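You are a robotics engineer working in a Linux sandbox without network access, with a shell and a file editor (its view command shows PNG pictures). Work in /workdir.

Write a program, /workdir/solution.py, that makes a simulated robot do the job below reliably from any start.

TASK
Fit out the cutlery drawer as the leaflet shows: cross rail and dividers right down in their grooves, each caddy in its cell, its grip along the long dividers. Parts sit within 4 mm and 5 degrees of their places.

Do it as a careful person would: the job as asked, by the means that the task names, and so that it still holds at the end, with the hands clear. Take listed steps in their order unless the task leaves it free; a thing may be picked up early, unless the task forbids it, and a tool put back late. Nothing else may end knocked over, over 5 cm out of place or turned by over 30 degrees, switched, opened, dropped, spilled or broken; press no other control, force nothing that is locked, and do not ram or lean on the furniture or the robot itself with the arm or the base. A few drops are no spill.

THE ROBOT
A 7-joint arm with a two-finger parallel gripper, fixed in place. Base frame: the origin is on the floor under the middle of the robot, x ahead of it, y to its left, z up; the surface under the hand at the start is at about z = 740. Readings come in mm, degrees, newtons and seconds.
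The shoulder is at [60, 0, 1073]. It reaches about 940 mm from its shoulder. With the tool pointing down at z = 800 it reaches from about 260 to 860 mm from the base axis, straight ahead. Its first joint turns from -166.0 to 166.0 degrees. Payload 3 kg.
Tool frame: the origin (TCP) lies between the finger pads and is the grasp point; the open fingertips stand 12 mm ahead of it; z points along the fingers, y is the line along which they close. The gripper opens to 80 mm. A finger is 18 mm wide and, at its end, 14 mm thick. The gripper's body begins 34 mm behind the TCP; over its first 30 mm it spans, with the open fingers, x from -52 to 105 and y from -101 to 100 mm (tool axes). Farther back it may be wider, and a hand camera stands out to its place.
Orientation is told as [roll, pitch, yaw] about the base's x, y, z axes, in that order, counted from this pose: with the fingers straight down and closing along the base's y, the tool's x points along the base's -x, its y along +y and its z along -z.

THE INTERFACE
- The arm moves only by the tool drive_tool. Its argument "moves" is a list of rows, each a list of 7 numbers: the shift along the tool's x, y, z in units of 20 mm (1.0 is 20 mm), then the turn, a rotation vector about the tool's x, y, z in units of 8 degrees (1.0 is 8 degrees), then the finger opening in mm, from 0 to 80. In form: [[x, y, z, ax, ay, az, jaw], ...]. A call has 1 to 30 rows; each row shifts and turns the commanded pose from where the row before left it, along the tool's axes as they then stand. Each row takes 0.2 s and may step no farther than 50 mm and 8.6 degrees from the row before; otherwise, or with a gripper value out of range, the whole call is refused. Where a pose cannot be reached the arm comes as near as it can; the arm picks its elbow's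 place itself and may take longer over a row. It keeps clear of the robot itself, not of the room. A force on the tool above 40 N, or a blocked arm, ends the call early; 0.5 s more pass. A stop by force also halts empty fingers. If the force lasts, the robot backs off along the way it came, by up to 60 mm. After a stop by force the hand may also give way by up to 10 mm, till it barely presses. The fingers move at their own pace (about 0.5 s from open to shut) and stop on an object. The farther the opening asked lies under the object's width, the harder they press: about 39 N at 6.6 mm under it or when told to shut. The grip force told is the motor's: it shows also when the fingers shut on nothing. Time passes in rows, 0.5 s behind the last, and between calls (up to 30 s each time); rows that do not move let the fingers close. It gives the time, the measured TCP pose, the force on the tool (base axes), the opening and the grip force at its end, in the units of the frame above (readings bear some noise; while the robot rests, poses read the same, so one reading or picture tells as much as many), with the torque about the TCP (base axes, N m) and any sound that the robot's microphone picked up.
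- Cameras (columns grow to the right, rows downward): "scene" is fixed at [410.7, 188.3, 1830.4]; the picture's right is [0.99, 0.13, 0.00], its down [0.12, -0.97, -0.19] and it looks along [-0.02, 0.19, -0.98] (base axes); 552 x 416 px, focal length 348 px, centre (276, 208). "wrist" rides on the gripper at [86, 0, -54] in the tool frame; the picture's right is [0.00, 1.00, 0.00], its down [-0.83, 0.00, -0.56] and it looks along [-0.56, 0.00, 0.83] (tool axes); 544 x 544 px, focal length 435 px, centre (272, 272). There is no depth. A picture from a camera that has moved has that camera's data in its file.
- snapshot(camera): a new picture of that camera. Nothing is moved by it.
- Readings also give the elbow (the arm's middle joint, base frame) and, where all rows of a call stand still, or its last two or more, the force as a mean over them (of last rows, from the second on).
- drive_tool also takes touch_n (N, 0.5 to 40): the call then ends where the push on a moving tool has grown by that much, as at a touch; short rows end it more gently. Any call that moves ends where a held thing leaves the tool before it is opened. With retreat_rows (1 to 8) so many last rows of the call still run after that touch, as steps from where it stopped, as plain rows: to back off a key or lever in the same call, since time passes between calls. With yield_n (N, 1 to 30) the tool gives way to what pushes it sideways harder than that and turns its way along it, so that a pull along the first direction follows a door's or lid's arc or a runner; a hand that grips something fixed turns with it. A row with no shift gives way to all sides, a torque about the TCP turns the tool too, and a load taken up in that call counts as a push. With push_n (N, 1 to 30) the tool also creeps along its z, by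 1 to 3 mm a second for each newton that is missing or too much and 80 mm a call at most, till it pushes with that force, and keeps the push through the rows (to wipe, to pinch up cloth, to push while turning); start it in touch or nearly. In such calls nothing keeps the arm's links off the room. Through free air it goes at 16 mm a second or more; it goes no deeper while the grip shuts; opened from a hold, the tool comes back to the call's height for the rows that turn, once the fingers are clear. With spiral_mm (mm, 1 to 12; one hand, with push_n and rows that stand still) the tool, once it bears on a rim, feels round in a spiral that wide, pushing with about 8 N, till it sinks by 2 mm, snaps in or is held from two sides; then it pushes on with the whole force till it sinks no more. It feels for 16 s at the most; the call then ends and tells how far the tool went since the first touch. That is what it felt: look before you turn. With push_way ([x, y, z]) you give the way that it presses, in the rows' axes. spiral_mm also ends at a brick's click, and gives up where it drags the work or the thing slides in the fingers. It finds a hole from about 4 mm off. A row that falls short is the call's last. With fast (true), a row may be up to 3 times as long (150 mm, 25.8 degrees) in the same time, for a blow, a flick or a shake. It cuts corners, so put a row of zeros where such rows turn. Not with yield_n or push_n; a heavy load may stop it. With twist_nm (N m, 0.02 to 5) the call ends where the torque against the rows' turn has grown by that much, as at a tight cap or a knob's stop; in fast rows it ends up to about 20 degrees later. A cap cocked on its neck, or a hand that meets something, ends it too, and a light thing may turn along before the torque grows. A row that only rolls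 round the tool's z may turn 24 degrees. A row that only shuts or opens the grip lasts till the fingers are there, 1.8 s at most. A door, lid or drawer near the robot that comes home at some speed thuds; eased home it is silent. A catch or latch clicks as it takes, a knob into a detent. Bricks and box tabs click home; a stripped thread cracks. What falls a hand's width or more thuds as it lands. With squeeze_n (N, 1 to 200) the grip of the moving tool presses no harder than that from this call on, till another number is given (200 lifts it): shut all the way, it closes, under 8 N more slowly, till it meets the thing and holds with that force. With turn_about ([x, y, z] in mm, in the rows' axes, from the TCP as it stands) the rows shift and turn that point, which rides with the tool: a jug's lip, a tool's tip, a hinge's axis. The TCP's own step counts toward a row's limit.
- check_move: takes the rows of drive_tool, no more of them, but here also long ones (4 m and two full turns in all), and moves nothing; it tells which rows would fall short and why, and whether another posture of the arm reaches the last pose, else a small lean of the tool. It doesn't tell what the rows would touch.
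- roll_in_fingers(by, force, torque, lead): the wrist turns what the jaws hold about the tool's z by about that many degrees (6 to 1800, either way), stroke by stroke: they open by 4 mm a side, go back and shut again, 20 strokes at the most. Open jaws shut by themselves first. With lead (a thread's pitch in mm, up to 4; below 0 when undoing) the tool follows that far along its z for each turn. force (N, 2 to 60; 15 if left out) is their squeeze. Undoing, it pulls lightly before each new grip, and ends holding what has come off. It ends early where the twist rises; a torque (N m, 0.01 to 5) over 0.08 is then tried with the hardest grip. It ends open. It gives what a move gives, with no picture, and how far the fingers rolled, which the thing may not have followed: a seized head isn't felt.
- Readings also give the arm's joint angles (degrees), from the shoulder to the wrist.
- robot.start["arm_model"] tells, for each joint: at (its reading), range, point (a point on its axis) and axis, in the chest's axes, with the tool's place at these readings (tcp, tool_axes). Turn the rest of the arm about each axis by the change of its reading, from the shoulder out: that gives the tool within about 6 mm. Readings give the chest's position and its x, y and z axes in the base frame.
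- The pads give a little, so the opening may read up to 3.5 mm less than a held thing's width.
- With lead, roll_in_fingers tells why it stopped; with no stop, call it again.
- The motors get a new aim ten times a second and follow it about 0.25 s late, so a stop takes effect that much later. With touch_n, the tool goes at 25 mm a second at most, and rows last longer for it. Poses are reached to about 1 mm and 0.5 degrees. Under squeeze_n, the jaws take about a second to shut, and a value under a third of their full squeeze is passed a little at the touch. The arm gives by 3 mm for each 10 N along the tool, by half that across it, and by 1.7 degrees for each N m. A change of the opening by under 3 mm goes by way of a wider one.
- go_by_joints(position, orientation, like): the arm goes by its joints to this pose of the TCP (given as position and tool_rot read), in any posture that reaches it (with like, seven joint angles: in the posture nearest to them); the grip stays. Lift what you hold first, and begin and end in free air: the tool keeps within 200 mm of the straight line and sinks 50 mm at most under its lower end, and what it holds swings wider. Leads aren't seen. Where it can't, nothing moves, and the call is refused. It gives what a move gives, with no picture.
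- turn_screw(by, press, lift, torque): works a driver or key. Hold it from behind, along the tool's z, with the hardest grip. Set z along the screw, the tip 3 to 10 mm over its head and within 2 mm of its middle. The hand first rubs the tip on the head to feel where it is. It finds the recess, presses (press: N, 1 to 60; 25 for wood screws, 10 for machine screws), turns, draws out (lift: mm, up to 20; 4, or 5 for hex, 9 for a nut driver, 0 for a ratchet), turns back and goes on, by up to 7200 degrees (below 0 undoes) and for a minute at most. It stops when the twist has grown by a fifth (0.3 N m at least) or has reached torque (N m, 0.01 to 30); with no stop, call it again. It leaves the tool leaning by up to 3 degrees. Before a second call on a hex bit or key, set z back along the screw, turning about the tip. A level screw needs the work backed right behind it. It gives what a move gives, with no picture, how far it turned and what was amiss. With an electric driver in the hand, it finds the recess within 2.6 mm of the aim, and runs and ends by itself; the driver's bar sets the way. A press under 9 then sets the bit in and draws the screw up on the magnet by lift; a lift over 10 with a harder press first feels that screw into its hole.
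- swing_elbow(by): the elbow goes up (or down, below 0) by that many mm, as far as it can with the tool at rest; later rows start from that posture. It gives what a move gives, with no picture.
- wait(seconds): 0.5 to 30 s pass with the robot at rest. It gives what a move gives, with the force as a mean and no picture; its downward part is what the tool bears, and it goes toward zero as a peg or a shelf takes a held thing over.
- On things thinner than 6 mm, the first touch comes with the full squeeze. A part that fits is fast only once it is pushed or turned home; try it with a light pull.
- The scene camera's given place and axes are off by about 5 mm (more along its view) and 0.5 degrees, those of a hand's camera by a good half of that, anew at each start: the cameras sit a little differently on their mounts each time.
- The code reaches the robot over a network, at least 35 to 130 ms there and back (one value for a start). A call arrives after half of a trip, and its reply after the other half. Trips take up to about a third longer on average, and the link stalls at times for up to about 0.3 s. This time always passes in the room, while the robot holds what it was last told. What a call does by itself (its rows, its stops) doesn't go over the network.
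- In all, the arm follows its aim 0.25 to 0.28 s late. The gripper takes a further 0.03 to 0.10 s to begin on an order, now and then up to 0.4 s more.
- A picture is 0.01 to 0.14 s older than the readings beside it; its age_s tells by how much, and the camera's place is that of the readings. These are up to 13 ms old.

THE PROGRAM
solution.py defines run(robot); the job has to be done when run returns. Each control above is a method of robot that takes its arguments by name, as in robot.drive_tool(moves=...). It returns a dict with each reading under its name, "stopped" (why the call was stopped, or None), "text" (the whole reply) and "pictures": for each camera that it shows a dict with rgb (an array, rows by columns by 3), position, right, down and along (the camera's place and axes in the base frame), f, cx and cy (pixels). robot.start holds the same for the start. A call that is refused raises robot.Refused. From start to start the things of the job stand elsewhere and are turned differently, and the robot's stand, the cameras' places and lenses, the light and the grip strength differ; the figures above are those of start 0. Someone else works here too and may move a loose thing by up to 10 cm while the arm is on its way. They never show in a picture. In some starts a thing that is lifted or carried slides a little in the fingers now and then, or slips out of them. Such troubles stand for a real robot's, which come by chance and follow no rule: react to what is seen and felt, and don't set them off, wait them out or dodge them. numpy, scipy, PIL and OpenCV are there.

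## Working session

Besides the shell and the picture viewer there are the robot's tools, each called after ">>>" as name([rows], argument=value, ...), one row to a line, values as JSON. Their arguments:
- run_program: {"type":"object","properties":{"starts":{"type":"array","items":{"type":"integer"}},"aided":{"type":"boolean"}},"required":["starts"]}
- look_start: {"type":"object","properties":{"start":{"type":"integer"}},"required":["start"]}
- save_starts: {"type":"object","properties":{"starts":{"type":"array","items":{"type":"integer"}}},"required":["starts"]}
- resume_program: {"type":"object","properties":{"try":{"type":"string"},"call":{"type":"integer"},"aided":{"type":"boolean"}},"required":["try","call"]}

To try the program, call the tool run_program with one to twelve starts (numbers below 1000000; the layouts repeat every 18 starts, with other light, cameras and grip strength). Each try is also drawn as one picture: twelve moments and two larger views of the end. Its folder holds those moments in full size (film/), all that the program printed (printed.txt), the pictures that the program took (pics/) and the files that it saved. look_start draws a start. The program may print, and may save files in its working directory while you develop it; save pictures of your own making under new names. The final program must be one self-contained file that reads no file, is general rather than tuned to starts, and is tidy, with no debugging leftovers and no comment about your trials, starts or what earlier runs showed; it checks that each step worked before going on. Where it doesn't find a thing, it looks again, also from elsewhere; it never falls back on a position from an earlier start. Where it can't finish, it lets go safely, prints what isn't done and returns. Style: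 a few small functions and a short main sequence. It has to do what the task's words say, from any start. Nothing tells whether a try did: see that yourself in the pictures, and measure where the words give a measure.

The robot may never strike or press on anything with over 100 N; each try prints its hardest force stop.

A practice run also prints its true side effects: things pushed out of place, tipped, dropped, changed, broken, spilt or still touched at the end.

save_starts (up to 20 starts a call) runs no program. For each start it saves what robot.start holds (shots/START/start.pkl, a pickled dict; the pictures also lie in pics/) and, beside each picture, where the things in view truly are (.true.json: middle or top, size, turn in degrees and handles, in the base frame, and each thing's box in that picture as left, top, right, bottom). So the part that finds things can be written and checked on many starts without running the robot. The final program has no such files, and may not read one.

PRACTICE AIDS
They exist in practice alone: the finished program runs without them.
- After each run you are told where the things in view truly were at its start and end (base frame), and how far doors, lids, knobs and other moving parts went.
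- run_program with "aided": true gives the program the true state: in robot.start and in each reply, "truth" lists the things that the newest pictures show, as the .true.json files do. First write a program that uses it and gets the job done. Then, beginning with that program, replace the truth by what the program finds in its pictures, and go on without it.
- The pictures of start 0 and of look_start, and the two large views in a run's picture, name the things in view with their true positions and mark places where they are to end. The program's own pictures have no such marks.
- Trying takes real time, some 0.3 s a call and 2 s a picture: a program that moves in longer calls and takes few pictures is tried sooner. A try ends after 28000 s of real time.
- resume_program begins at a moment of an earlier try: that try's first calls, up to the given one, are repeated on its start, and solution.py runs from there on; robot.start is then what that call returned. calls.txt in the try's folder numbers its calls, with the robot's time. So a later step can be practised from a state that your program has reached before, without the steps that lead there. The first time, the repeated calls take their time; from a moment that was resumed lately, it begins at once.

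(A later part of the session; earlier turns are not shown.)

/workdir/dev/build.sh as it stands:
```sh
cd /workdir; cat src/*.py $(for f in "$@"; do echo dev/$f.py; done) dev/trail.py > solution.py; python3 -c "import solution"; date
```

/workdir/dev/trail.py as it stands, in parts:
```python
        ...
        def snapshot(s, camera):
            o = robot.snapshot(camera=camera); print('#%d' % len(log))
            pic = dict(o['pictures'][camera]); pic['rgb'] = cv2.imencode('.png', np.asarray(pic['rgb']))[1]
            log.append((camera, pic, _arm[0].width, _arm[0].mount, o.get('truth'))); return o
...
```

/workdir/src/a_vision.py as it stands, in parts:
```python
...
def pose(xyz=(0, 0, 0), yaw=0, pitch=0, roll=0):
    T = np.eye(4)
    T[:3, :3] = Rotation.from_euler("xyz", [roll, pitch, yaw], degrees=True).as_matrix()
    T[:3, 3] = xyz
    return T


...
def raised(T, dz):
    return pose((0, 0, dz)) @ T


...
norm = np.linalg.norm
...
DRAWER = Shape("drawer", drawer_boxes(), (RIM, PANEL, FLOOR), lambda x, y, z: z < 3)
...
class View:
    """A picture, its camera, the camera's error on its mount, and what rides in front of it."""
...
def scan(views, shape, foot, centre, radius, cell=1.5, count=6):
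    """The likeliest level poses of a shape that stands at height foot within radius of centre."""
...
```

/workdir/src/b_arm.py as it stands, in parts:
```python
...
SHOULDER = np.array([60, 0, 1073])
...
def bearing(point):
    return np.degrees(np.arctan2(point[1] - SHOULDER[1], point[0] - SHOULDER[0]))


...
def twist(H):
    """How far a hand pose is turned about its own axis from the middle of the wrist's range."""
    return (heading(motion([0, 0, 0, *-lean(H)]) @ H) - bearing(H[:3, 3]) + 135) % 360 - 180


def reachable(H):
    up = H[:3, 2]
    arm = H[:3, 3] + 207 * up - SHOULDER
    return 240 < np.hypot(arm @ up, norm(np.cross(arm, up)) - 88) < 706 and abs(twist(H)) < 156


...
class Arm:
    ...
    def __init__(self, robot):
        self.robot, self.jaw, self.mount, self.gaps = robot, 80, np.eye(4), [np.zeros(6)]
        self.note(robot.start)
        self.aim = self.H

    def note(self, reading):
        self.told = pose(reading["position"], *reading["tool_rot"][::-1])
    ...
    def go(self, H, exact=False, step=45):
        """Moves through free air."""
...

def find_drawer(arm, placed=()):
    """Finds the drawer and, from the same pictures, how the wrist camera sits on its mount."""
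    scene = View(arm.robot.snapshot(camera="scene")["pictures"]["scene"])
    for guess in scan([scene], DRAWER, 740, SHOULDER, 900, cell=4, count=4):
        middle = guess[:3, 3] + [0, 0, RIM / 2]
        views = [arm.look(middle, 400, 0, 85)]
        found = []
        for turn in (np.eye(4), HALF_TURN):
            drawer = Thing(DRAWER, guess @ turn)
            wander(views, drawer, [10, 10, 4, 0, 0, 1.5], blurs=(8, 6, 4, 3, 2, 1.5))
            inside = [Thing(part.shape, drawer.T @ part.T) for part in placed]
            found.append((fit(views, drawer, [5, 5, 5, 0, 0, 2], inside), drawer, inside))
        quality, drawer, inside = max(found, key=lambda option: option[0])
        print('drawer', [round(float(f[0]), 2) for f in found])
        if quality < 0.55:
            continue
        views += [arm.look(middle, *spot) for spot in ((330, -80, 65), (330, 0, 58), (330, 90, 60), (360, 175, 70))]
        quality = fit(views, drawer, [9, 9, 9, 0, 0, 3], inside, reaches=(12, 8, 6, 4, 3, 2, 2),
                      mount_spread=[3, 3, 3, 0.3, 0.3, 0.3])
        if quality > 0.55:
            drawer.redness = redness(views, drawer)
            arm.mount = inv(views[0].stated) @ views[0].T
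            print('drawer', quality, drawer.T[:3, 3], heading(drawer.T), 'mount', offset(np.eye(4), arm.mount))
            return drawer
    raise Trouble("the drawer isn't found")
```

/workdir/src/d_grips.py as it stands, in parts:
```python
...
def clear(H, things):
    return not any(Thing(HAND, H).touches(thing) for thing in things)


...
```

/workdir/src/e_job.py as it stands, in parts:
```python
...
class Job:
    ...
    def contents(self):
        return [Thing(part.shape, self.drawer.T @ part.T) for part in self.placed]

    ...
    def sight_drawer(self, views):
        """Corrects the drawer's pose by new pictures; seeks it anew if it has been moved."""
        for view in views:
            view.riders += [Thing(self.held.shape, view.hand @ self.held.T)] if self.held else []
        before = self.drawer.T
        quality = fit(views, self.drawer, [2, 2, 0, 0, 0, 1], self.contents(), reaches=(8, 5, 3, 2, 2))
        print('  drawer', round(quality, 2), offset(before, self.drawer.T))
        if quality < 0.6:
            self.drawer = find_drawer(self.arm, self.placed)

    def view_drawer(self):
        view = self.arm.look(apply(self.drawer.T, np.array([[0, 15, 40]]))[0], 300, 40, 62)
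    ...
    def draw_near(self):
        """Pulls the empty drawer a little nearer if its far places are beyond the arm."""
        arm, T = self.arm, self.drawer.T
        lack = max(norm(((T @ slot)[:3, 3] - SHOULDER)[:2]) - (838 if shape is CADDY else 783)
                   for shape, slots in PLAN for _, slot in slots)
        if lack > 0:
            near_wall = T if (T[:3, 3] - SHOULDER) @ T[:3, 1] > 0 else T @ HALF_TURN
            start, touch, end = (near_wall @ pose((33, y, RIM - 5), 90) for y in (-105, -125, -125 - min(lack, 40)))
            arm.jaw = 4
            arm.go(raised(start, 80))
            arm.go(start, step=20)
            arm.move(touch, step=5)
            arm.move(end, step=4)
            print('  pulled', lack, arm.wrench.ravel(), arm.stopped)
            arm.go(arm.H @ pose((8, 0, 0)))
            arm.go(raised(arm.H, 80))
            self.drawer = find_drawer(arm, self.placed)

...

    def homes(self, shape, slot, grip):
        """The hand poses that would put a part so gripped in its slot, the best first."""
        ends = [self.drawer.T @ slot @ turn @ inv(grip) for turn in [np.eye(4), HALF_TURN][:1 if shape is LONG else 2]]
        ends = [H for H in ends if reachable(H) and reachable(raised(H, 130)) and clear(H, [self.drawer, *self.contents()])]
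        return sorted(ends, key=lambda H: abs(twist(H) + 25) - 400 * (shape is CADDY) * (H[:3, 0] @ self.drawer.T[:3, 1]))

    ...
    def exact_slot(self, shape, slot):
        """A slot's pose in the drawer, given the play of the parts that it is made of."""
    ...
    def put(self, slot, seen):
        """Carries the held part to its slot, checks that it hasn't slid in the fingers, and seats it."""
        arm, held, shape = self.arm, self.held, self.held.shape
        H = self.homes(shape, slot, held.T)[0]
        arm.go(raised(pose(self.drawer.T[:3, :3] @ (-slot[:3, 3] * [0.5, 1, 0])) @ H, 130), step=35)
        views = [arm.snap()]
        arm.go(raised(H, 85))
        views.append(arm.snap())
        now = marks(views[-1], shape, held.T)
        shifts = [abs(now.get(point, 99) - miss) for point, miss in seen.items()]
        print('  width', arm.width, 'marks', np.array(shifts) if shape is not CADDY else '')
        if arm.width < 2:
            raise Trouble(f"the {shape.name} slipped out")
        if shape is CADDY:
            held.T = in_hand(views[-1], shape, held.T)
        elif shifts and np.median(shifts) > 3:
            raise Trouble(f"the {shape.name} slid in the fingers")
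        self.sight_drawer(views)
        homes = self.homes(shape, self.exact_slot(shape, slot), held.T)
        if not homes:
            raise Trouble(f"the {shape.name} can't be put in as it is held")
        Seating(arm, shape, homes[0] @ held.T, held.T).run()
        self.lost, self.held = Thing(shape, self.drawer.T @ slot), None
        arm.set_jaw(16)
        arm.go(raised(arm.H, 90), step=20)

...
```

>>> run_program(starts=[6,9,7,14], aided=true)

```text
start 6: the program ran to its end; ended at 896 s after 532 calls; force stops 0; side effects: none; picture: runs/018_start6/film.png
truly, at the start (base frame, mm): cutlery drawer box middle [260.0, 443.0, 782.0], turned -44.0 degrees; notched cross rail middle [136.0, 651.0, 774.0], turned 49.0 degrees; long divider middle [23.0, 750.0, 774.0], turned 49.0 degrees; long divider middle [61.0, 717.0, 774.0], turned 49.0 degrees; long divider middle [98.0, 684.0, 774.0], turned 49.0 degrees; short divider middle [405.0, 125.0, 774.0], turned 52.0 degrees; short divider middle [468.0, 76.0, 774.0], turned 52.0 degrees; green caddy middle [478.0, 188.0, 775.0], turned 91.0 degrees; white caddy middle [600.0, 236.0, 775.0], turned -65.0 degrees; white caddy middle [497.0, 348.0, 775.0], turned -161.0 degrees; green caddy middle [645.0, 337.0, 766.0], turned -100.0 degrees; cutlery drawer parts board middle [501.0, 183.0, 752.0], turned -38.0 degrees
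truly, at the end (base frame, mm): cutlery drawer box middle [260.0, 443.0, 782.0], turned -44.0 degrees; notched cross rail middle [325.0, 510.0, 773.0], turned 136.0 degrees; long divider middle [326.0, 415.0, 773.0], turned 46.0 degrees; long divider middle [277.0, 461.0, 773.0], turned 46.0 degrees; long divider middle [230.0, 507.0, 773.0], turned 46.0 degrees; short divider middle [226.0, 456.0, 773.0], turned 136.0 degrees; short divider middle [272.0, 409.0, 773.0], turned 135.0 degrees; green caddy middle [422.0, 466.0, 774.0], turned 135.0 degrees; white caddy middle [375.0, 513.0, 774.0], turned -45.0 degrees; white caddy middle [326.0, 559.0, 774.0], turned 135.0 degrees; green caddy middle [279.0, 605.0, 774.0], turned -45.0 degrees; cutlery drawer parts board middle [501.0, 184.0, 752.0], turned -38.0 degrees; cutlery drawer leaflet middle [464.0, 749.0, 873.0], turned -51.0 degrees; cutlery drawer parts board middle [79.0, 701.0, 752.0], turned -42.0 degrees
truly, parts that move: brown spares box left lid wing turns from 90 (shut) to 0 (open) degrees: 0 at the start, 0 to 0 on the way, 0 at the end; brown spares box tuck flap turns from 90 (shut) to 0 (open) degrees: -0 at the start, -0 to -0 on the way, -0 at the end
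10 seated; ['fingers missed the caddy']

start 9: the program ran to its end; ended at 846 s after 514 calls; force stops 0; side effects: none; picture: runs/018_start9/film.png
truly, at the start (base frame, mm): cutlery drawer box middle [271.0, 514.0, 782.0], turned -40.0 degrees; notched cross rail middle [106.0, 682.0, 774.0], turned 46.0 degrees; long divider middle [-2.0, 786.0, 774.0], turned 46.0 degrees; long divider middle [34.0, 751.0, 774.0], turned 46.0 degrees; long divider middle [70.0, 716.0, 774.0], turned 46.0 degrees; short divider middle [420.0, 216.0, 774.0], turned 51.0 degrees; short divider middle [483.0, 166.0, 774.0], turned 51.0 degrees; green caddy middle [447.0, 319.0, 775.0], turned -119.0 degrees; white caddy middle [595.0, 171.0, 775.0], turned -75.0 degrees; white caddy middle [539.0, 378.0, 775.0], turned -39.0 degrees; green caddy middle [687.0, 300.0, 775.0], turned 162.0 degrees; cutlery drawer parts board middle [52.0, 734.0, 752.0], turned -44.0 degrees
truly, at the end (base frame, mm): cutlery drawer box middle [271.0, 514.0, 782.0], turned -40.0 degrees; notched cross rail middle [331.0, 586.0, 773.0], turned 140.0 degrees; long divider middle [339.0, 492.0, 773.0], turned 50.0 degrees; long divider middle [287.0, 534.0, 773.0], turned 50.0 degrees; long divider middle [236.0, 576.0, 773.0], turned 50.0 degrees; short divider middle [236.0, 524.0, 773.0], turned 140.0 degrees; short divider middle [287.0, 482.0, 773.0], turned 142.0 degrees; green caddy middle [276.0, 676.0, 774.0], turned -39.0 degrees; white caddy middle [327.0, 634.0, 774.0], turned -39.0 degrees; white caddy middle [378.0, 592.0, 774.0], turned -40.0 degrees; green caddy middle [429.0, 550.0, 774.0], turned 141.0 degrees; cutlery drawer parts board middle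 [518.0, 273.0, 752.0], turned -39.0 degrees; cutlery drawer leaflet middle [487.0, 805.0, 873.0], turned -37.0 degrees; cutlery drawer parts board middle [53.0, 734.0, 752.0], turned -44.0 degrees
truly, parts that move: brown spares box left lid wing turns from 90 (shut) to 0 (open) degrees: 0 at the start, 0 to 0 on the way, 0 at the end; brown spares box tuck flap turns from 90 (shut) to 0 (open) degrees: -0 at the start, -0 to -0 on the way, -0 at the end; brown spares box lid turns from 90 (shut) to 0 (open) degrees: -0 at the start, -0 to -0 on the way, -0 at the end
10 seated; ['fingers missed the caddy']

start 7: the program ran to its end; ended at 1071 s after 646 calls; force stops 0; side effects: none; picture: runs/018_start7/film.png
truly, at the start (base frame, mm): cutlery drawer box middle [436.0, 625.0, 782.0], turned -45.0 degrees; notched cross rail middle [240.0, 758.0, 774.0], turned 52.0 degrees; long divider middle [122.0, 851.0, 774.0], turned 52.0 degrees; long divider middle [162.0, 820.0, 774.0], turned 52.0 degrees; long divider middle [201.0, 789.0, 774.0], turned 52.0 degrees; short divider middle [510.0, 311.0, 774.0], turned 43.0 degrees; short divider middle [564.0, 252.0, 774.0], turned 43.0 degrees; green caddy middle [587.0, 370.0, 775.0], turned 112.0 degrees; white caddy middle [659.0, 281.0, 775.0], turned -132.0 degrees; white caddy middle [622.0, 511.0, 775.0], turned 146.0 degrees; green caddy middle [716.0, 338.0, 775.0], turned 120.0 degrees; cutlery drawer parts board middle [614.0, 353.0, 752.0], turned -47.0 degrees
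truly, at the end (base frame, mm): cutlery drawer box middle [411.0, 597.0, 782.0], turned -46.0 degrees; notched cross rail middle [478.0, 661.0, 773.0], turned 134.0 degrees; long divider middle [383.0, 662.0, 773.0], turned 44.0 degrees; long divider middle [429.0, 615.0, 773.0], turned 44.0 degrees; long divider middle [474.0, 566.0, 773.0], turned 44.0 degrees; short divider middle [377.0, 610.0, 773.0], turned 134.0 degrees; short divider middle [423.0, 563.0, 773.0], turned 133.0 degrees; green caddy middle [571.0, 614.0, 774.0], turned -46.0 degrees; white caddy middle [481.0, 709.0, 774.0], turned -46.0 degrees; white caddy middle [527.0, 662.0, 774.0], turned 134.0 degrees; green caddy middle [434.0, 758.0, 774.0], turned 134.0 degrees; cutlery drawer parts board middle [614.0, 353.0, 752.0], turned -47.0 degrees; cutlery drawer leaflet middle [624.0, 906.0, 873.0], turned -45.0 degrees; cutlery drawer parts board middle [181.0, 804.0, 752.0], turned -38.0 degrees
10 seated; ['long divider slid in the fingers', 'short divider slid in the fingers', "caddy can't be put in as it is held", "caddy can't be put in as it is held", 'fingers missed the caddy']

start 14: the program ran to its end; ended at 829 s after 516 calls; force stops 0; side effects: none; picture: runs/018_start14/film.png
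truly, at the start (base frame, mm): cutlery drawer box middle [463.0, 495.0, 782.0], turned -46.0 degrees; notched cross rail middle [309.0, 678.0, 774.0], turned 50.0 degrees; long divider middle [195.0, 776.0, 774.0], turned 50.0 degrees; long divider middle [233.0, 743.0, 774.0], turned 50.0 degrees; long divider middle [271.0, 711.0, 774.0], turned 50.0 degrees; short divider middle [541.0, 206.0, 774.0], turned 42.0 degrees; short divider middle [594.0, 146.0, 774.0], turned 42.0 degrees; green caddy middle [578.0, 293.0, 775.0], turned -93.0 degrees; white caddy middle [724.0, 129.0, 773.0], turned 180.0 degrees; white caddy middle [653.0, 378.0, 775.0], turned -107.0 degrees; green caddy middle [840.0, 401.0, 766.0], turned 48.0 degrees; cutlery drawer parts board middle [646.0, 245.0, 752.0], turned -48.0 degrees
truly, at the end (base frame, mm): cutlery drawer box middle [463.0, 495.0, 782.0], turned -46.0 degrees; notched cross rail middle [530.0, 560.0, 773.0], turned 134.0 degrees; long divider middle [481.0, 514.0, 773.0], turned 44.0 degrees; long divider middle [527.0, 465.0, 773.0], turned 44.0 degrees; long divider middle [435.0, 560.0, 773.0], turned 44.0 degrees; short divider middle [429.0, 509.0, 773.0], turned 135.0 degrees; short divider middle [474.0, 461.0, 773.0], turned 133.0 degrees; green caddy middle [485.0, 655.0, 774.0], turned -46.0 degrees; white caddy middle [579.0, 561.0, 774.0], turned 135.0 degrees; white caddy middle [533.0, 610.0, 774.0], turned -46.0 degrees; green caddy middle [624.0, 514.0, 774.0], turned 134.0 degrees; cutlery drawer parts board middle [646.0, 245.0, 752.0], turned -48.0 degrees; cutlery drawer leaflet middle [736.0, 687.0, 873.0], turned -33.0 degrees; cutlery drawer parts board middle [252.0, 727.0, 752.0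], turned -40.0 degrees
truly, parts that move: brown spares box left lid wing turns from 90 (shut) to 0 (open) degrees: 0 at the start, 0 to 0 on the way, 0 at the end; brown spares box tuck flap turns from 90 (shut) to 0 (open) degrees: -0 at the start, -0 to -0 on the way, -0 at the end; brown spares box lid turns from 90 (shut) to 0 (open) degrees: -0 at the start, -0 to -0 on the way, -0 at the end
10 seated; []
```

```bash
cd /workdir; grep -v -E '^(#|want|drawer 0)' runs/018_start7/log.txt | cut -c1-210 | sed -n '1,200p' | grep -v -E '^(grip|held|seated|inspect)' | head -80
```

```text
drawer [0.77, 0.89]
pulled 40.87339467984896 [ 4.6 4.3 2.3 0.1 0.1 -0.1] None
drawer [0.52, 0.47]
drawer [0.32, 0.32]
drawer [0.27, 0.31]
drawer [0.77, 0.94]
seek cross rail False [('cr', 'wo', 94, 57, array([239.1, 757.8, 774.7]), 0), ('lo', 'wo', 93, 51, array([161. , 820. , 774.8]), 0), ('lo', 'wo', 93, 43, array([200.2, 789. , 775. ]), 0), ('lo', 'wo', 93, 38, a
close 1 0.79 [238.5 757.8 775.5] 0.0 moved [-0.5 0.5 0.8 -0. -0. 0. ]
PART cross rail wood
width 8.0 marks [0.2 0.1 0.2 1.1 1. 0.6 0.2 0.1]
[0] in after 0
[1] in after 0
[0, 1] in after 0
close 1 0.78 [161.8 820.1 775.5] 0.0 moved [ 0.6 -0.7 0.7 -0.2 -0.1 -0. ]
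PART long divider wood
width 8.0 marks [ 7.8 0.4 0. 13. ]
TROUBLE the long divider slid in the fingers
in hand 0.8 [-2.2 0. -3.4 0. 2.9 0. ]
set down [-0.8 1. 1.9 -0.1 -0.1 0. ] [-0.9 -1.3 1.9 -0.1 0. -0. ]
close 1 0.92 [316.6 507.8 851. ] 1.2074182697257333e-06 moved [-0.3 0. 1.5 0. 0. -0.1]
PART long divider wood
width 7.8 marks [0.3 0.2 2.4 2.1]
[0] in after 0
[1] in after 0
[0, 1] in after 0
seek long divider False [('lo', 'wo', 95, 55, array([121.7, 850.7, 773.9]), 0), ('lo', 'wo', 91, 52, array([200.1, 788.6, 774.2]), 0)]
close 1 0.7 [122.4 850.7 775.5] 1.2074182697257333e-06 moved [ 0.5 -0.5 1.7 0.1 -0. 0. ]
PART long divider wood
width 7.8 marks [0.1 1.1 1.9 6. ]
[0] in after 0
[1] in after 0
[0, 1] in after 0
close 1 0.85 [199.5 788.1 775.5] 8.537736462515939e-07 moved [-0.9 0.2 1.3 0.1 0. 0. ]
PART long divider wood
width 7.9 marks [0.1 0.1 0.2 0.1]
[0] in after 0
[1] in after 0
[0, 1] in after 0
seek short divider False [('sh', 'wo', 90, 50, array([509. , 311.2, 774.1]), 0), ('sh', 'wo', 90, 42, array([563.1, 252.6, 774.6]), 0)]
close 1 0.87 [508.3 310.5 775.5] 1.4787793334710982e-06 moved [-1. -0.1 1.4 -0.1 0. 0.2]
PART short divider wood
width 7.7 marks [ 2.6 93. 3.8]
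TROUBLE the short divider slid in the fingers
in hand 0.88 [ 2.2 -0. -4.9 0. -0.5 0. ]
set down [-0.9 -0. 3.8 -0.4 0.1 -0.1] [-0.8 -0.4 1.5 -0. 0. 0. ]
close 1 0.92 [317.6 504.7 851. ] 0.0 moved [-2.8 -0.3 1.5 0. 0. -0.2]
PART short divider wood
width 7.4 marks [0.7 0.8 1.3]
[0] in after 0
[1] in after 0
[0, 1] in after 0
seek short divider False [('sh', 'wo', 93, 43, array([563. , 252.4, 774.3]), 0)]
close 1 0.86 [562.5 252. 775.5] 1.4787793334710982e-06 moved [-0.6 0. 1.2 -0. -0. -0.1]
PART short divider wood
width 7.4 marks [1.1 0.3 1.3]
[0] in after 0
[1] in after 0
[0, 1] in after 0
seek caddy False [('ca', 'wh', 90, 64, array([657.5, 280.8, 776.7]), 0), ('ca', 'wh', 81, 58, array([621.3, 510.6, 776.4]), 0), ('ca', 'gr', 72, 58, array([714.8, 337.9, 776.4]), 1), ('ca', 'gr', 67, 62, array(
close 1 0.84 [657.8 281.5 776.5] 0.6102381707384535 moved [ 0.7 -0.6 -0.1 0.2 -1. -0. ]
PART caddy white
width 3.7 marks
in hand 0.65 [ 0.5 -0.6 -0.7 -0. 0.4 0. ]
[0, 1] in after 0
close 1 0.88 [620.3 510.9 776.3] 0.31173190883253765 moved [-0.2 1.1 -0.1 0.2 -0.1 -0.1]
PART caddy white
width 3.7 marks
in hand 0.55 [-0.5 0.6 -0.6 -0. 0.9 0. ]
[0, 1] in after 0
close 1 0.67 [715.3 338.3 773.9] 2.4847726628642173 moved [ 0. 0.2 -2.5 0.4 1.5 0.1]
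PART caddy green
width 3.5 marks
in hand 0.68 [ 2. -0.6 1.3 -0. -2.4 -0. ]
TROUBLE the caddy can't be put in as it is held
in hand 0.66 [ 0.1 0. 0.1 0. -0.7 0. ]
set down [ 1.1 -0.4 0.6 -0. 0.1 0.1] [ 0.7 -0.5 0.4 0. -0. 0. ]
close 1 0.87 [317. 508.9 852.7] 0.7451934012122902 moved [-1.4 0.5 1.1 0.1 0.7 0. ]
PART caddy green
width 3.6 marks
in hand 0.7 [ 1.2 -0.6 -1.1 0. -2.2 -0. ]
```

```bash
cd /workdir && for s in 6 9; do grep -v -E '^(#|want)' runs/018_start$s/log.txt | grep -B4 -A2 TROUBLE | cut -c1-330; done; grep -v -E '^(#|want)' runs/018_start14/log.txt | grep -B3 -A8 '^turn' | cut -c1-200; grep -h -E 'in after [1-9]' runs/018_*/log.txt | sort | uniq -c
```

```text
inspect caddy 0.73 [0.2 0.1 0.1 0. 0.3 0.1]
close 1 0.77 [598.4 236.4 776.2] 0.2325716490490909 moved [-0. 1.9 0.4 0.5 -0. 0.1]
PART caddy white
grip 0.2 [ 0.1 0.2 0.1 -0. -0. 0. ]
TROUBLE the fingers missed the caddy
drawer 0.86 [0.3 0.2 0. 0. 0. 0. ]
seek caddy True [('ca', 'wh', 89, 60, array([550.6, 273.6, 775.8]), 0), ('ca', 'gr', 70, 60, array([644.1, 336.3, 766.5]), 0), ('ca', 'gr', 66, 60, array([477. , 190. , 775.4]), 0)]
inspect caddy 0.81 [0.1 0.1 0.9 0. 0.1 0.1]
close 1 0.81 [445.4 318.8 776.4] 0.13531888392879826 moved [ 1.3 0. -0.1 0.1 -1.3 0.2]
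PART caddy green
grip 0.0 [ 0.1 -0.1 0.1 0. -0. 0. ]
TROUBLE the fingers missed the caddy
drawer 0.85 [-0.2 0.1 0. 0. 0. -0. ]
seek caddy True [('ca', 'gr', 74, 65, array([485.3, 261.3, 776.7]), 0), ('ca', 'gr', 71, 60, array([686.1, 300.6, 776.3]), 0)]
inspect caddy 0.82 [0.9 0.3 0.6 0.1 0.2 0. ]
close 3 0.7 [838.6 400.7 767.2] 0.5991198619799427 moved [ 0.6 0.7 1. -0.4 -0.7 0.5]
PART caddy green
turn 4 32.44089197694649 3.91248236030638e-06 [ 16. 0. 54. 0. 0. 180.] [ -0. -154. 84.5 -0. -0. -150. ]
grip 5.3 [-0.7 -0.7 5.8 -0.1 0.1 0. ]
set down [ 0.2 -0.5 1.9 0. 0.1 0.3] [-0.3 0.5 -0.2 -0. 0. -0. ]
close 1 0.83 [370.3 404.9 853.3] 0.45140923088963153 moved [-0.4 0.4 1.3 0. -0.5 0.3]
PART caddy green
grip 3.5 [ 0. -0. -0.3 0. 0. 0. ]
held [ 1. 0. -45.2 0.3 -0. -180. ]
width 3.5 marks
in hand 0.75 [-0.5 0.1 -0.6 -0. 0.6 -0. ]
      1 [0, 1] in after 1
      1 [0] in after 2
      1 [1] in after 1
```

```bash
cd /workdir && python3 - <<'EOF'
p='src/b_arm.py'; s=open(p).read()
s=s.replace('''def reachable(H):
    up = H[:3, 2]
    arm = H[:3, 3] + 207 * up - SHOULDER
    return 240 < np.hypot(arm @ up, norm(np.cross(arm, up)) - 88) < 706 and abs(twist(H)) < 156
''','''def reachable(H, slack=0):
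    up = H[:3, 2]
    arm = H[:3, 3] + 207 * up - SHOULDER
    return 240 < np.hypot(arm @ up, norm(np.cross(arm, up)) - 88) < 706 + slack and abs(twist(H)) < 156 + slack
''')
a=s.index('def find_drawer'); b=s.index('        middle = guess')
s=s[:a]+'''def drawer_guesses(arm):
    """Poses that the scene camera suggests for the drawer, from pictures with the arm in different places."""
    for side in (0, -50, 50):
        if side:
            arm.go(pose(SHOULDER, bearing(arm.home[:3, 3]) + side) @ pose((400, 0, 80), 45))
        scene = View(arm.robot.snapshot(camera="scene")["pictures"]["scene"])
        yield from scan([scene], DRAWER, 740, SHOULDER, 900, cell=4, count=2)


def find_drawer(arm, placed=(), guesses=()):
    """Finds the drawer and, from the same pictures, how the wrist camera sits on its mount."""
    for guess in itertools.chain(guesses, drawer_guesses(arm)):
'''+s[b:]
s=s.replace("        self.aim = self.H\n\n    def note","        self.aim = self.home = self.H\n\n    def note")
open(p,'w').write(s)
p='src/e_job.py'; s=open(p).read()
s=s.replace('''            self.drawer = find_drawer(self.arm, self.placed)

    def view''','''            self.drawer = find_drawer(self.arm, self.placed, [before])

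    def view''')
s=s.replace('''            arm.go(raised(arm.H, 80))
            self.drawer = find_drawer(arm, self.placed)''','''            arm.go(raised(arm.H, 80))
            self.drawer = find_drawer(arm, self.placed, [pose((end - touch)[:3, 3]) @ T])''')
s=s.replace('''    def homes(self, shape, slot, grip):''','''    def homes(self, shape, slot, grip, slack=0):''')
s=s.replace('''        ends = [H for H in ends if reachable(H) and reachable(raised(H, 130)) and clear(H, [self.drawer, *self.contents()])]
''','''        ends = [H for H in ends if reachable(H, slack) and reachable(raised(H, 130), slack)
                and clear(raised(H, slack / 2), [self.drawer, *self.contents()])]
''')
s=s.replace("self.homes(shape, slot, held.T)[0]","self.homes(shape, slot, held.T, slack=6)[0]").replace("self.exact_slot(shape, slot), held.T)","self.exact_slot(shape, slot), held.T, slack=6)")
open(p,'w').write(s)
EOF
grep -v -E '^(#|want)' runs/018_start7/log.txt | tail -n 32 | cut -c1-150; cat dev/reach.py; cat dev/exp3.py
```

```text
in hand 0.71 [-0.1 -0. 0.2 -0. 0.7 0. ]
drawer 0.9 [-0.2 0.3 0. 0. 0. 0.1]
set down [ 0.4 -0. 0.8 -0. 0. 0.2] [ 0.2 0.8 0.8 -0. 0. 0. ]
close 1 0.87 [316.7 508.4 852.9] 0.23654200886081914 moved [-0.7 0.1 1.3 0.1 -0.2 -0.1]
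PART caddy green
grip 3.8 [ 0.3 -0.2 0.4 -0. 0. 0. ]
held [ 14.5 0. -41.3 30.9 -0. -177.3]
width 3.8 marks
in hand 0.67 [-0.1 -0.6 -1.3 -0. 0.3 -0. ]
drawer 0.89 [ 0.3 -0.3 0. 0. 0. -0.1]
[0, 1] in after 0
seated [ 1.2 1.5 -1. 1.2 1.4 -0.7] [-0.4 -0. 1.5 -0.4 -0.5 3. ]
drawer 0.92 [-0.4 -0. 0. 0. 0. 0.1]
inspect caddy 0.79 [0.5 0.2 0.2 0. 0.1 0. ]
seek caddy False [('ca', 'gr', 69, 61, array([586.4, 370.1, 776.5]), 0)]
close 1 0.79 [586.1 370.4 776.1] 1.5119462978066338 moved [-0.9 0.2 -0.5 -0.4 1.4 0.1]
PART caddy green
grip 0.0 [-0.2 -0.1 -0. -0. -0. -0. ]
TROUBLE the fingers missed the caddy
drawer 0.87 [0.2 0.2 0. 0. 0. 0. ]
seek caddy True [('ca', 'gr', 69, 58, array([601.4, 299.4, 776.5]), 1)]
close 1 0.76 [601.7 299.8 776.4] 0.9250212798030024 moved [ 0.1 -0.2 -0.1 -0.9 0.6 -0. ]
PART caddy green
grip 3.7 [-0.3 -0.2 0.8 0. -0. 0. ]
held [ 2.4 0. -45.5 0. -4. 0. ]
width 3.7 marks
in hand 0.65 [ 0. 0.6 -0.5 -0. -0.6 0. ]
drawer 0.85 [0.2 0.2 0. 0. 0. 0.1]
[0, 1] in after 0
seated [-0.8 -0.2 -0.4 -0.8 -0.3 -0.8] [0.3 0.7 3.3 0.3 0.5 2.9]
drawer 0.91 [-0.3 -0.3 0. 0. 0. -0.1]
inspect caddy 0.88 [0.6 0.2 0.1 0.1 0.2 0.2]
exec(open('dev/common.py').read())
for s in range(18):
    T=truth(s); out=[]
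    for t in T:
        c=np.array(t['centre']); r=norm(c[:2]-SHOULDER[:2])
        out.append('%s:%d@%d'%(''.join(w[0] for w in t['name'].split()),r,bearing(c)))
    d=[t for t in T if 'box' in t['name']]
    print(s,' '.join(out), d and {k:v for k,v in d[0].items() if k not in('name','box')} if s<1 else '')
st=pickle.load(open('shots/0/start.pkl','rb'))
print(st.keys()); print(st['arm_model'])


def run(robot):
    o = robot.check_move(moves=[[0,0,5,0,0,0,80],[0,0,0,0,5,0,80]])
    print({k: v for k, v in o.items() if k != 'pictures'})
    o = robot.check_move(moves=[[-30,0,5,0,0,0,80],[0,0,0,0,5,0,80],[0,0,0,0,0,30,80]])
    print({k: v for k, v in o.items() if k != 'pictures'})
    o = robot.check_move(moves=[[0,0,0,0,0,30,80]])
    print({k: v for k, v in o.items() if k != 'pictures'})
```

```bash
cd /workdir && sh dev/build.sh
```

```text
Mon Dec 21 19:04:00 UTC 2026
```

>>> run_program(starts=[0,2,15,1,17,10], aided=true)

```text
start 0: the program ran to its end; ended at 876 s after 532 calls; force stops 0; side effects: none; picture: runs/019_start0/film.png
truly, at the start (base frame, mm): cutlery drawer box middle [462.0, 476.0, 782.0], turned -45.0 degrees; notched cross rail middle [290.0, 646.0, 774.0], turned 53.0 degrees; long divider middle [170.0, 736.0, 774.0], turned 53.0 degrees; long divider middle [210.0, 706.0, 774.0], turned 53.0 degrees; long divider middle [250.0, 676.0, 774.0], turned 53.0 degrees; short divider middle [555.0, 204.0, 774.0], turned 44.0 degrees; short divider middle [611.0, 146.0, 774.0], turned 44.0 degrees; green caddy middle [669.0, 338.0, 775.0], turned 175.0 degrees; white caddy middle [726.0, 196.0, 775.0], turned 82.0 degrees; white caddy middle [760.0, 450.0, 766.0], turned -161.0 degrees; green caddy middle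 [829.0, 388.0, 766.0], turned -144.0 degrees; cutlery drawer parts board middle [659.0, 248.0, 752.0], turned -46.0 degrees
truly, at the end (base frame, mm): cutlery drawer box middle [462.0, 476.0, 782.0], turned -45.0 degrees; notched cross rail middle [527.0, 542.0, 773.0], turned 135.0 degrees; long divider middle [479.0, 494.0, 773.0], turned 45.0 degrees; long divider middle [526.0, 447.0, 773.0], turned 45.0 degrees; long divider middle [433.0, 541.0, 773.0], turned 45.0 degrees; short divider middle [428.0, 490.0, 773.0], turned 135.0 degrees; short divider middle [474.0, 442.0, 773.0], turned 135.0 degrees; green caddy middle [622.0, 496.0, 774.0], turned 135.0 degrees; white caddy middle [530.0, 590.0, 774.0], turned 135.0 degrees; white caddy middle [575.0, 543.0, 774.0], turned -45.0 degrees; green caddy middle [483.0, 637.0, 774.0], turned 135.0 degrees; cutlery drawer parts board middle [658.0, 248.0, 752.0], turned -46.0 degrees; cutlery drawer leaflet middle [672.0, 762.0, 873.0], turned -50.0 degrees; cutlery drawer parts board middle [230.0, 691.0, 752.0], turned -37.0 degrees
truly, parts that move: brown spares box left lid wing turns from 90 (shut) to 0 (open) degrees: 0 at the start, 0 to 0 on the way, 0 at the end; brown spares box tuck flap turns from 90 (shut) to 0 (open) degrees: -0 at the start, -0 to -0 on the way, -0 at the end; brown spares box lid turns from 90 (shut) to 0 (open) degrees: -0 at the start, -0 to -0 on the way, -0 at the end
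10 seated; []

start 2: the program ran to its end; ended at 986 s after 603 calls; force stops 0; side effects: none; picture: runs/019_start2/film.png
truly, at the start (base frame, mm): cutlery drawer box middle [472.0, 502.0, 782.0], turned 131.0 degrees; notched cross rail middle [276.0, 651.0, 774.0], turned 51.0 degrees; long divider middle [160.0, 746.0, 774.0], turned 51.0 degrees; long divider middle [199.0, 714.0, 774.0], turned 51.0 degrees; long divider middle [237.0, 683.0, 774.0], turned 51.0 degrees; short divider middle [559.0, 212.0, 774.0], turned 45.0 degrees; short divider middle [615.0, 156.0, 774.0], turned 45.0 degrees; green caddy middle [626.0, 293.0, 775.0], turned -45.0 degrees; white caddy middle [697.0, 223.0, 775.0], turned -45.0 degrees; white caddy middle [701.0, 392.0, 775.0], turned -140.0 degrees; green caddy middle [775.0, 249.0, 775.0], turned -135.0 degrees; cutlery drawer parts board middle [218.0, 698.0, 752.0], turned -39.0 degrees
truly, at the end (base frame, mm): cutlery drawer box middle [472.0, 502.0, 782.0], turned 131.0 degrees; notched cross rail middle [288.0, 619.0, 765.0], turned 51.0 degrees; long divider middle [160.0, 746.0, 774.0], turned 51.0 degrees; long divider middle [199.0, 714.0, 774.0], turned 51.0 degrees; long divider middle [237.0, 683.0, 774.0], turned 51.0 degrees; short divider middle [559.0, 212.0, 774.0], turned 45.0 degrees; short divider middle [615.0, 156.0, 774.0], turned 45.0 degrees; green caddy middle [626.0, 293.0, 775.0], turned -45.0 degrees; white caddy middle [697.0, 223.0, 775.0], turned -45.0 degrees; white caddy middle [701.0, 392.0, 775.0], turned -140.0 degrees; green caddy middle [775.0, 249.0, 775.0], turned -135.0 degrees; cutlery drawer parts board middle [218.0, 698.0, 752.0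], turned -39.0 degrees
GAVE UP the cross rail is out of reach
0 seated; ['arm was stopped: stopped in row 1: the', 'cross rail is out of reach', 'cross rail is out of reach', 'cross rail is out of reach', 'cross rail is out of reach', 'cross rail is out of reach']

start 15: the program ran to its end; ended at 893 s after 477 calls; force stops 0; side effects: none; picture: runs/019_start15/film.png
truly, at the start (base frame, mm): cutlery drawer box middle [368.0, 400.0, 782.0], turned -44.0 degrees; notched cross rail middle [174.0, 526.0, 774.0], turned 48.0 degrees; long divider middle [63.0, 626.0, 774.0], turned 48.0 degrees; long divider middle [100.0, 593.0, 774.0], turned 48.0 degrees; long divider middle [137.0, 559.0, 774.0], turned 48.0 degrees; short divider middle [470.0, 78.0, 774.0], turned 53.0 degrees; short divider middle [534.0, 30.0, 774.0], turned 53.0 degrees; green caddy middle [545.0, 164.0, 775.0], turned -113.0 degrees; white caddy middle [601.0, 98.0, 775.0], turned 35.0 degrees; white caddy middle [614.0, 312.0, 772.0], turned -96.0 degrees; green caddy middle [716.0, 139.0, 775.0], turned -56.0 degrees; cutlery drawer parts board middle [118.0, 576.0, 752.0], turned -42.0 degrees
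truly, at the end (base frame, mm): cutlery drawer box middle [368.0, 400.0, 782.0], turned -44.0 degrees; notched cross rail middle [433.0, 466.0, 773.0], turned 136.0 degrees; long divider middle [338.0, 464.0, 773.0], turned 46.0 degrees; long divider middle [433.0, 372.0, 773.0], turned 46.0 degrees; long divider middle [386.0, 417.0, 773.0], turned 46.0 degrees; short divider middle [334.0, 412.0, 773.0], turned 135.0 degrees; short divider middle [303.0, 199.0, 744.0], turned 171.0 degrees; green caddy middle [545.0, 164.0, 775.0], turned -113.0 degrees; white caddy middle [601.0, 98.0, 775.0], turned 35.0 degrees; white caddy middle [614.0, 312.0, 772.0], turned -96.0 degrees; green caddy middle [716.0, 139.0, 775.0], turned -56.0 degrees; cutlery drawer parts board middle [566.0, 137.0, 752.0], turned -37.0 degrees
GAVE UP the arm can't reach its aim
5 seated; ['short divider slid in the fingers', "arm can't reach its aim", "arm can't reach its aim", "arm can't reach its aim", "arm can't reach its aim", "arm can't reach its aim"]

start 1: the program ran to its end; ended at 1348 s after 788 calls; force stops 0; side effects: none; picture: runs/019_start1/film.png
truly, at the start (base frame, mm): cutlery drawer box middle [398.0, 582.0, 782.0], turned -44.0 degrees; notched cross rail middle [189.0, 701.0, 774.0], turned 47.0 degrees; long divider middle [80.0, 804.0, 774.0], turned 47.0 degrees; long divider middle [116.0, 770.0, 774.0], turned 47.0 degrees; long divider middle [152.0, 736.0, 774.0], turned 47.0 degrees; short divider middle [509.0, 262.0, 774.0], turned 37.0 degrees; short divider middle [557.0, 198.0, 774.0], turned 37.0 degrees; green caddy middle [587.0, 333.0, 775.0], turned -53.0 degrees; white caddy middle [711.0, 187.0, 772.0], turned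 20.0 degrees; white caddy middle [662.0, 390.0, 775.0], turned -53.0 degrees; green caddy middle [786.0, 305.0, 775.0], turned -177.0 degrees; cutlery drawer parts board middle [134.0, 753.0, 752.0], turned -43.0 degrees
truly, at the end (base frame, mm): cutlery drawer box middle [398.0, 582.0, 782.0], turned -44.0 degrees; notched cross rail middle [463.0, 649.0, 773.0], turned -44.0 degrees; long divider middle [463.0, 554.0, 773.0], turned 46.0 degrees; long divider middle [416.0, 601.0, 773.0], turned 46.0 degrees; long divider middle [368.0, 647.0, 773.0], turned 46.0 degrees; short divider middle [412.0, 549.0, 773.0], turned 135.0 degrees; short divider middle [364.0, 595.0, 773.0], turned 136.0 degrees; green caddy middle [416.0, 742.0, 774.0], turned 136.0 degrees; white caddy middle [511.0, 652.0, 774.0], turned -44.0 degrees; white caddy middle [464.0, 697.0, 774.0], turned -44.0 degrees; green caddy middle [558.0, 604.0, 774.0], turned 136.0 degrees; cutlery drawer leaflet middle [634.0, 807.0, 873.0], turned -41.0 degrees; cutlery drawer parts board middle [617.0, 293.0, 752.0], turned -53.0 degrees; cutlery drawer parts board middle [134.0, 753.0, 752.0], turned -43.0 degrees
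truly, parts that move: brown spares box left lid wing turns from 90 (shut) to 0 (open) degrees: 0 at the start, 0 to 0 on the way, 0 at the end; brown spares box tuck flap turns from 90 (shut) to 0 (open) degrees: -0 at the start, -0 to -0 on the way, -0 at the end; brown spares box left back ear turns from 90 (shut) to 0 (open) degrees: 0 at the start, 0 to 0 on the way, 0 at the end; brown spares box lid turns from 90 (shut) to 0 (open) degrees: -0 at the start, -0 to -0 on the way, -0 at the end
14 seated; ["long divider doesn't sit right", "long divider doesn't sit right", "long divider doesn't sit right", "long divider doesn't sit right", 'short divider slid in the fingers', 'fingers missed the caddy']

start 17: the program ran to its end; ended at 865 s after 538 calls; force stops 0; side effects: none; picture: runs/019_start17/film.png
truly, at the start (base frame, mm): cutlery drawer box middle [400.0, 567.0, 782.0], turned -47.0 degrees; notched cross rail middle [244.0, 725.0, 774.0], turned 44.0 degrees; long divider middle [139.0, 832.0, 774.0], turned 44.0 degrees; long divider middle [174.0, 796.0, 774.0], turned 44.0 degrees; long divider middle [209.0, 761.0, 774.0], turned 44.0 degrees; short divider middle [503.0, 248.0, 774.0], turned 42.0 degrees; short divider middle [556.0, 189.0, 774.0], turned 42.0 degrees; green caddy middle [588.0, 299.0, 775.0], turned -70.0 degrees; white caddy middle [689.0, 213.0, 775.0], turned 17.0 degrees; white caddy middle [636.0, 438.0, 775.0], turned -86.0 degrees; green caddy middle [741.0, 310.0, 775.0], turned -175.0 degrees; cutlery drawer parts board middle [608.0, 289.0, 752.0], turned -48.0 degrees
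truly, at the end (base frame, mm): cutlery drawer box middle [400.0, 567.0, 782.0], turned -47.0 degrees; notched cross rail middle [468.0, 631.0, 773.0], turned 133.0 degrees; long divider middle [463.0, 535.0, 773.0], turned 43.0 degrees; long divider middle [419.0, 584.0, 773.0], turned 43.0 degrees; long divider middle [373.0, 633.0, 773.0], turned 43.0 degrees; short divider middle [367.0, 581.0, 773.0], turned 134.0 degrees; short divider middle [412.0, 533.0, 773.0], turned 132.0 degrees; green caddy middle [425.0, 726.0, 774.0], turned -47.0 degrees; white caddy middle [516.0, 632.0, 774.0], turned -47.0 degrees; white caddy middle [472.0, 679.0, 774.0], turned -46.0 degrees; green caddy middle [561.0, 582.0, 774.0], turned 133.0 degrees; cutlery drawer leaflet middle [605.0, 826.0, 873.0], turned -44.0 degrees; cutlery drawer parts board middle [608.0, 289.0, 752.0], turned -48.0 degrees; cutlery drawer parts board middle [191.0, 779.0, 752.0], turned -46.0 degrees
truly, parts that move: brown spares box left lid wing turns from 90 (shut) to 0 (open) degrees: 0 at the start, 0 to 0 on the way, 0 at the end; brown spares box tuck flap turns from 90 (shut) to 0 (open) degrees: -0 at the start, -0 to -0 on the way, -0 at the end
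10 seated; ['short divider slid in the fingers']

start 10: the program ran to its end; ended at 822 s after 513 calls; force stops 0; side effects: none; picture: runs/019_start10/film.png
truly, at the start (base frame, mm): cutlery drawer box middle [347.0, 510.0, 782.0], turned 139.0 degrees; notched cross rail middle [185.0, 700.0, 774.0], turned 48.0 degrees; long divider middle [73.0, 800.0, 774.0], turned 48.0 degrees; long divider middle [110.0, 767.0, 774.0], turned 48.0 degrees; long divider middle [147.0, 733.0, 774.0], turned 48.0 degrees; short divider middle [453.0, 247.0, 774.0], turned 45.0 degrees; short divider middle [509.0, 191.0, 774.0], turned 45.0 degrees; green caddy middle [520.0, 329.0, 775.0], turned -45.0 degrees; white caddy middle [585.0, 151.0, 775.0], turned -83.0 degrees; white caddy middle [587.0, 396.0, 775.0], turned -45.0 degrees; green caddy middle [677.0, 297.0, 775.0], turned -90.0 degrees; cutlery drawer parts board middle [555.0, 293.0, 752.0], turned -45.0 degrees
truly, at the end (base frame, mm): cutlery drawer box middle [347.0, 510.0, 782.0], turned 139.0 degrees; notched cross rail middle [286.0, 440.0, 773.0], turned 139.0 degrees; long divider middle [381.0, 448.0, 773.0], turned -131.0 degrees; long divider middle [330.0, 491.0, 773.0], turned -131.0 degrees; long divider middle [281.0, 534.0, 773.0], turned -131.0 degrees; short divider middle [382.0, 500.0, 773.0], turned 140.0 degrees; short divider middle [332.0, 542.0, 773.0], turned 139.0 degrees; green caddy middle [338.0, 348.0, 774.0], turned 139.0 degrees; white caddy middle [287.0, 392.0, 774.0], turned 139.0 degrees; white caddy middle [237.0, 434.0, 774.0], turned 139.0 degrees; green caddy middle [188.0, 477.0, 774.0], turned 139.0 degrees; cutlery drawer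 parts board middle [555.0, 293.0, 752.0], turned -45.0 degrees; cutlery drawer leaflet middle [560.0, 747.0, 873.0], turned -42.0 degrees
10 seated; []
```

```bash
cd /workdir; grep -v -E '^(want)' runs/019_start2/log.txt | sed -n 10,36p | cut -c1-250; echo; grep -v -E '^(want)' runs/019_start15/log.txt | grep -B8 -A14 'slid' | cut -c1-200; echo;  grep -v -E '^(want)' runs/019_start1/log.txt | grep -B5 -A1 'sit right' | cut -c1-200
```

```text
#7
#8
seek cross rail False [('cr', 'wo', 93, 55, array([275.8, 652. , 774.4]), 0), ('lo', 'wo', 85, 46, array([160.6, 747.4, 774.2]), 0), ('lo', 'wo', 90, 43, array([237.5, 683.9, 774.5]), 0), ('lo', 'wo', 88, 40, array([198.9, 715.7, 774.4]), 0)]
#9
close 1 0.96 [275.8 652.1 773.7] 0.0 moved [ 0.1 0.1 -0.7 -0.1 0.1 -0. ]
PART cross rail wood
grip 7.7 [ 0.2 -0.1 0. -0. -0. -0. ]
#10
held [ 16.7 1. -40.4 0. -0.2 -0. ]
TROUBLE the arm was stopped: stopped in row 1: the held thing left the tool; the commanded pose is now the measured one
#11
drawer 0.94 [ 0.1 0.2 0. 0. 0. -0. ]
#12
#13
#14
seek cross rail True [('cr', 'wo', 86, 60, array([287.9, 620.2, 764.7]), 119), ('lo', 'wo', 92, 41, array([160.8, 747.6, 773.8]), 0), ('lo', 'wo', 89, 38, array([238. , 683.9, 774.4]), 0), ('lo', 'wo', 85, 39, array([199.3, 715.8, 774.2]), 0)]
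#15
#16
#17
close 3 0.94 [287.8 620.1 765. ] 119.04074607703446 moved [ 0.1 -0.2 -0.1 0.3 -0. 0.1]
PART cross rail wood
TROUBLE the cross rail is out of reach
#18
drawer 0.94 [-0.1 -0.3 0. 0. 0. 0. ]
#19
#20
#21

close 1 0.97 [533.1 29.5 774.3] 0.0 moved [-0.3 0.3 -0.4 0. -0. -0.2]
PART short divider wood
grip 7.3 [-0.3 0.3 -0.1 0. 0. -0. ]
#38
held [ -0.4 -0. -42.9 -0. -0. -0. ]
#39
#40
width 6.8 marks [4.7 8.4 8.4]
TROUBLE the short divider slid in the fingers
#41
in hand 0.32 [12.9 0.2 -5.4 -0. -3.2 -0. ]
#42
drawer 0.92 [0.1 0.2 0. 0. 0. 0. ]
set down [-0.4 0.6 12.6 0.2 -0.2 -0. ] [-0.3 -0.3 -0.1 0. 0. -0. ]
#43
close 1 0.12 [356.3 228.7 849.8] 8.537736462515939e-07 moved [-2.1 -0.3 0. 0. 0. -1.4]
#44
drawer 0.89 [ 0.1 -0.1 0. 0. 0. -0. ]
#45
#46
#47
seek short divider True [('sh', 'wo', 82, 56, array([302.9, 198.4, 744.2]), 90), ('sh', 'wo', 58, 41, array([262.6, 286.4, 768.7]), 0)]
TROUBLE the arm can't reach its aim

[0, 1] in after 0
seated [ 0.7 0.2 -0.8 0.7 0.2 -0.3] [-0.5 -0.4 2.5 -0.5 -0.3 2.7]
#28
drawer 0.86 [0.4 0.5 0. 0. 0. 0. ]
inspect long divider 0.93 [0.3 0.2 4.6 0.1 0.3 0.1]
TROUBLE the long divider doesn't sit right
#29
--
[0, 1] in after 0
seated [0.2 0.4 0.5 0.2 0.2 0.5] [-0.6 0. 2. -0.6 -0.2 3.6]
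#37
drawer 0.88 [ 0.6 0.7 0. 0. 0. -0. ]
inspect long divider 0.88 [0.4 0.1 4.4 0.1 0. 0. ]
TROUBLE the long divider doesn't sit right
#38
--
[0, 1] in after 0
seated [0.5 0.2 0.4 0.5 0. 1.4] [-1.1 -0.3 2.2 -1.1 -0.1 3.1]
#46
drawer 0.88 [ 0.4 0.5 0. 0. 0. -0. ]
inspect long divider 0.91 [0.3 0.2 4.7 0.1 0.4 0.1]
TROUBLE the long divider doesn't sit right
#47
--
[0, 1] in after 0
seated [ 0.4 0. 0.1 0.4 -0.3 0.5] [-0.2 -0. 2.9 -0.2 -0.2 2.3]
#55
drawer 0.86 [ 0.3 0.4 0. 0. 0. -0. ]
inspect long divider 0.88 [0.5 0.7 4.2 0.3 0.1 0. ]
TROUBLE the long divider doesn't sit right
#56
```

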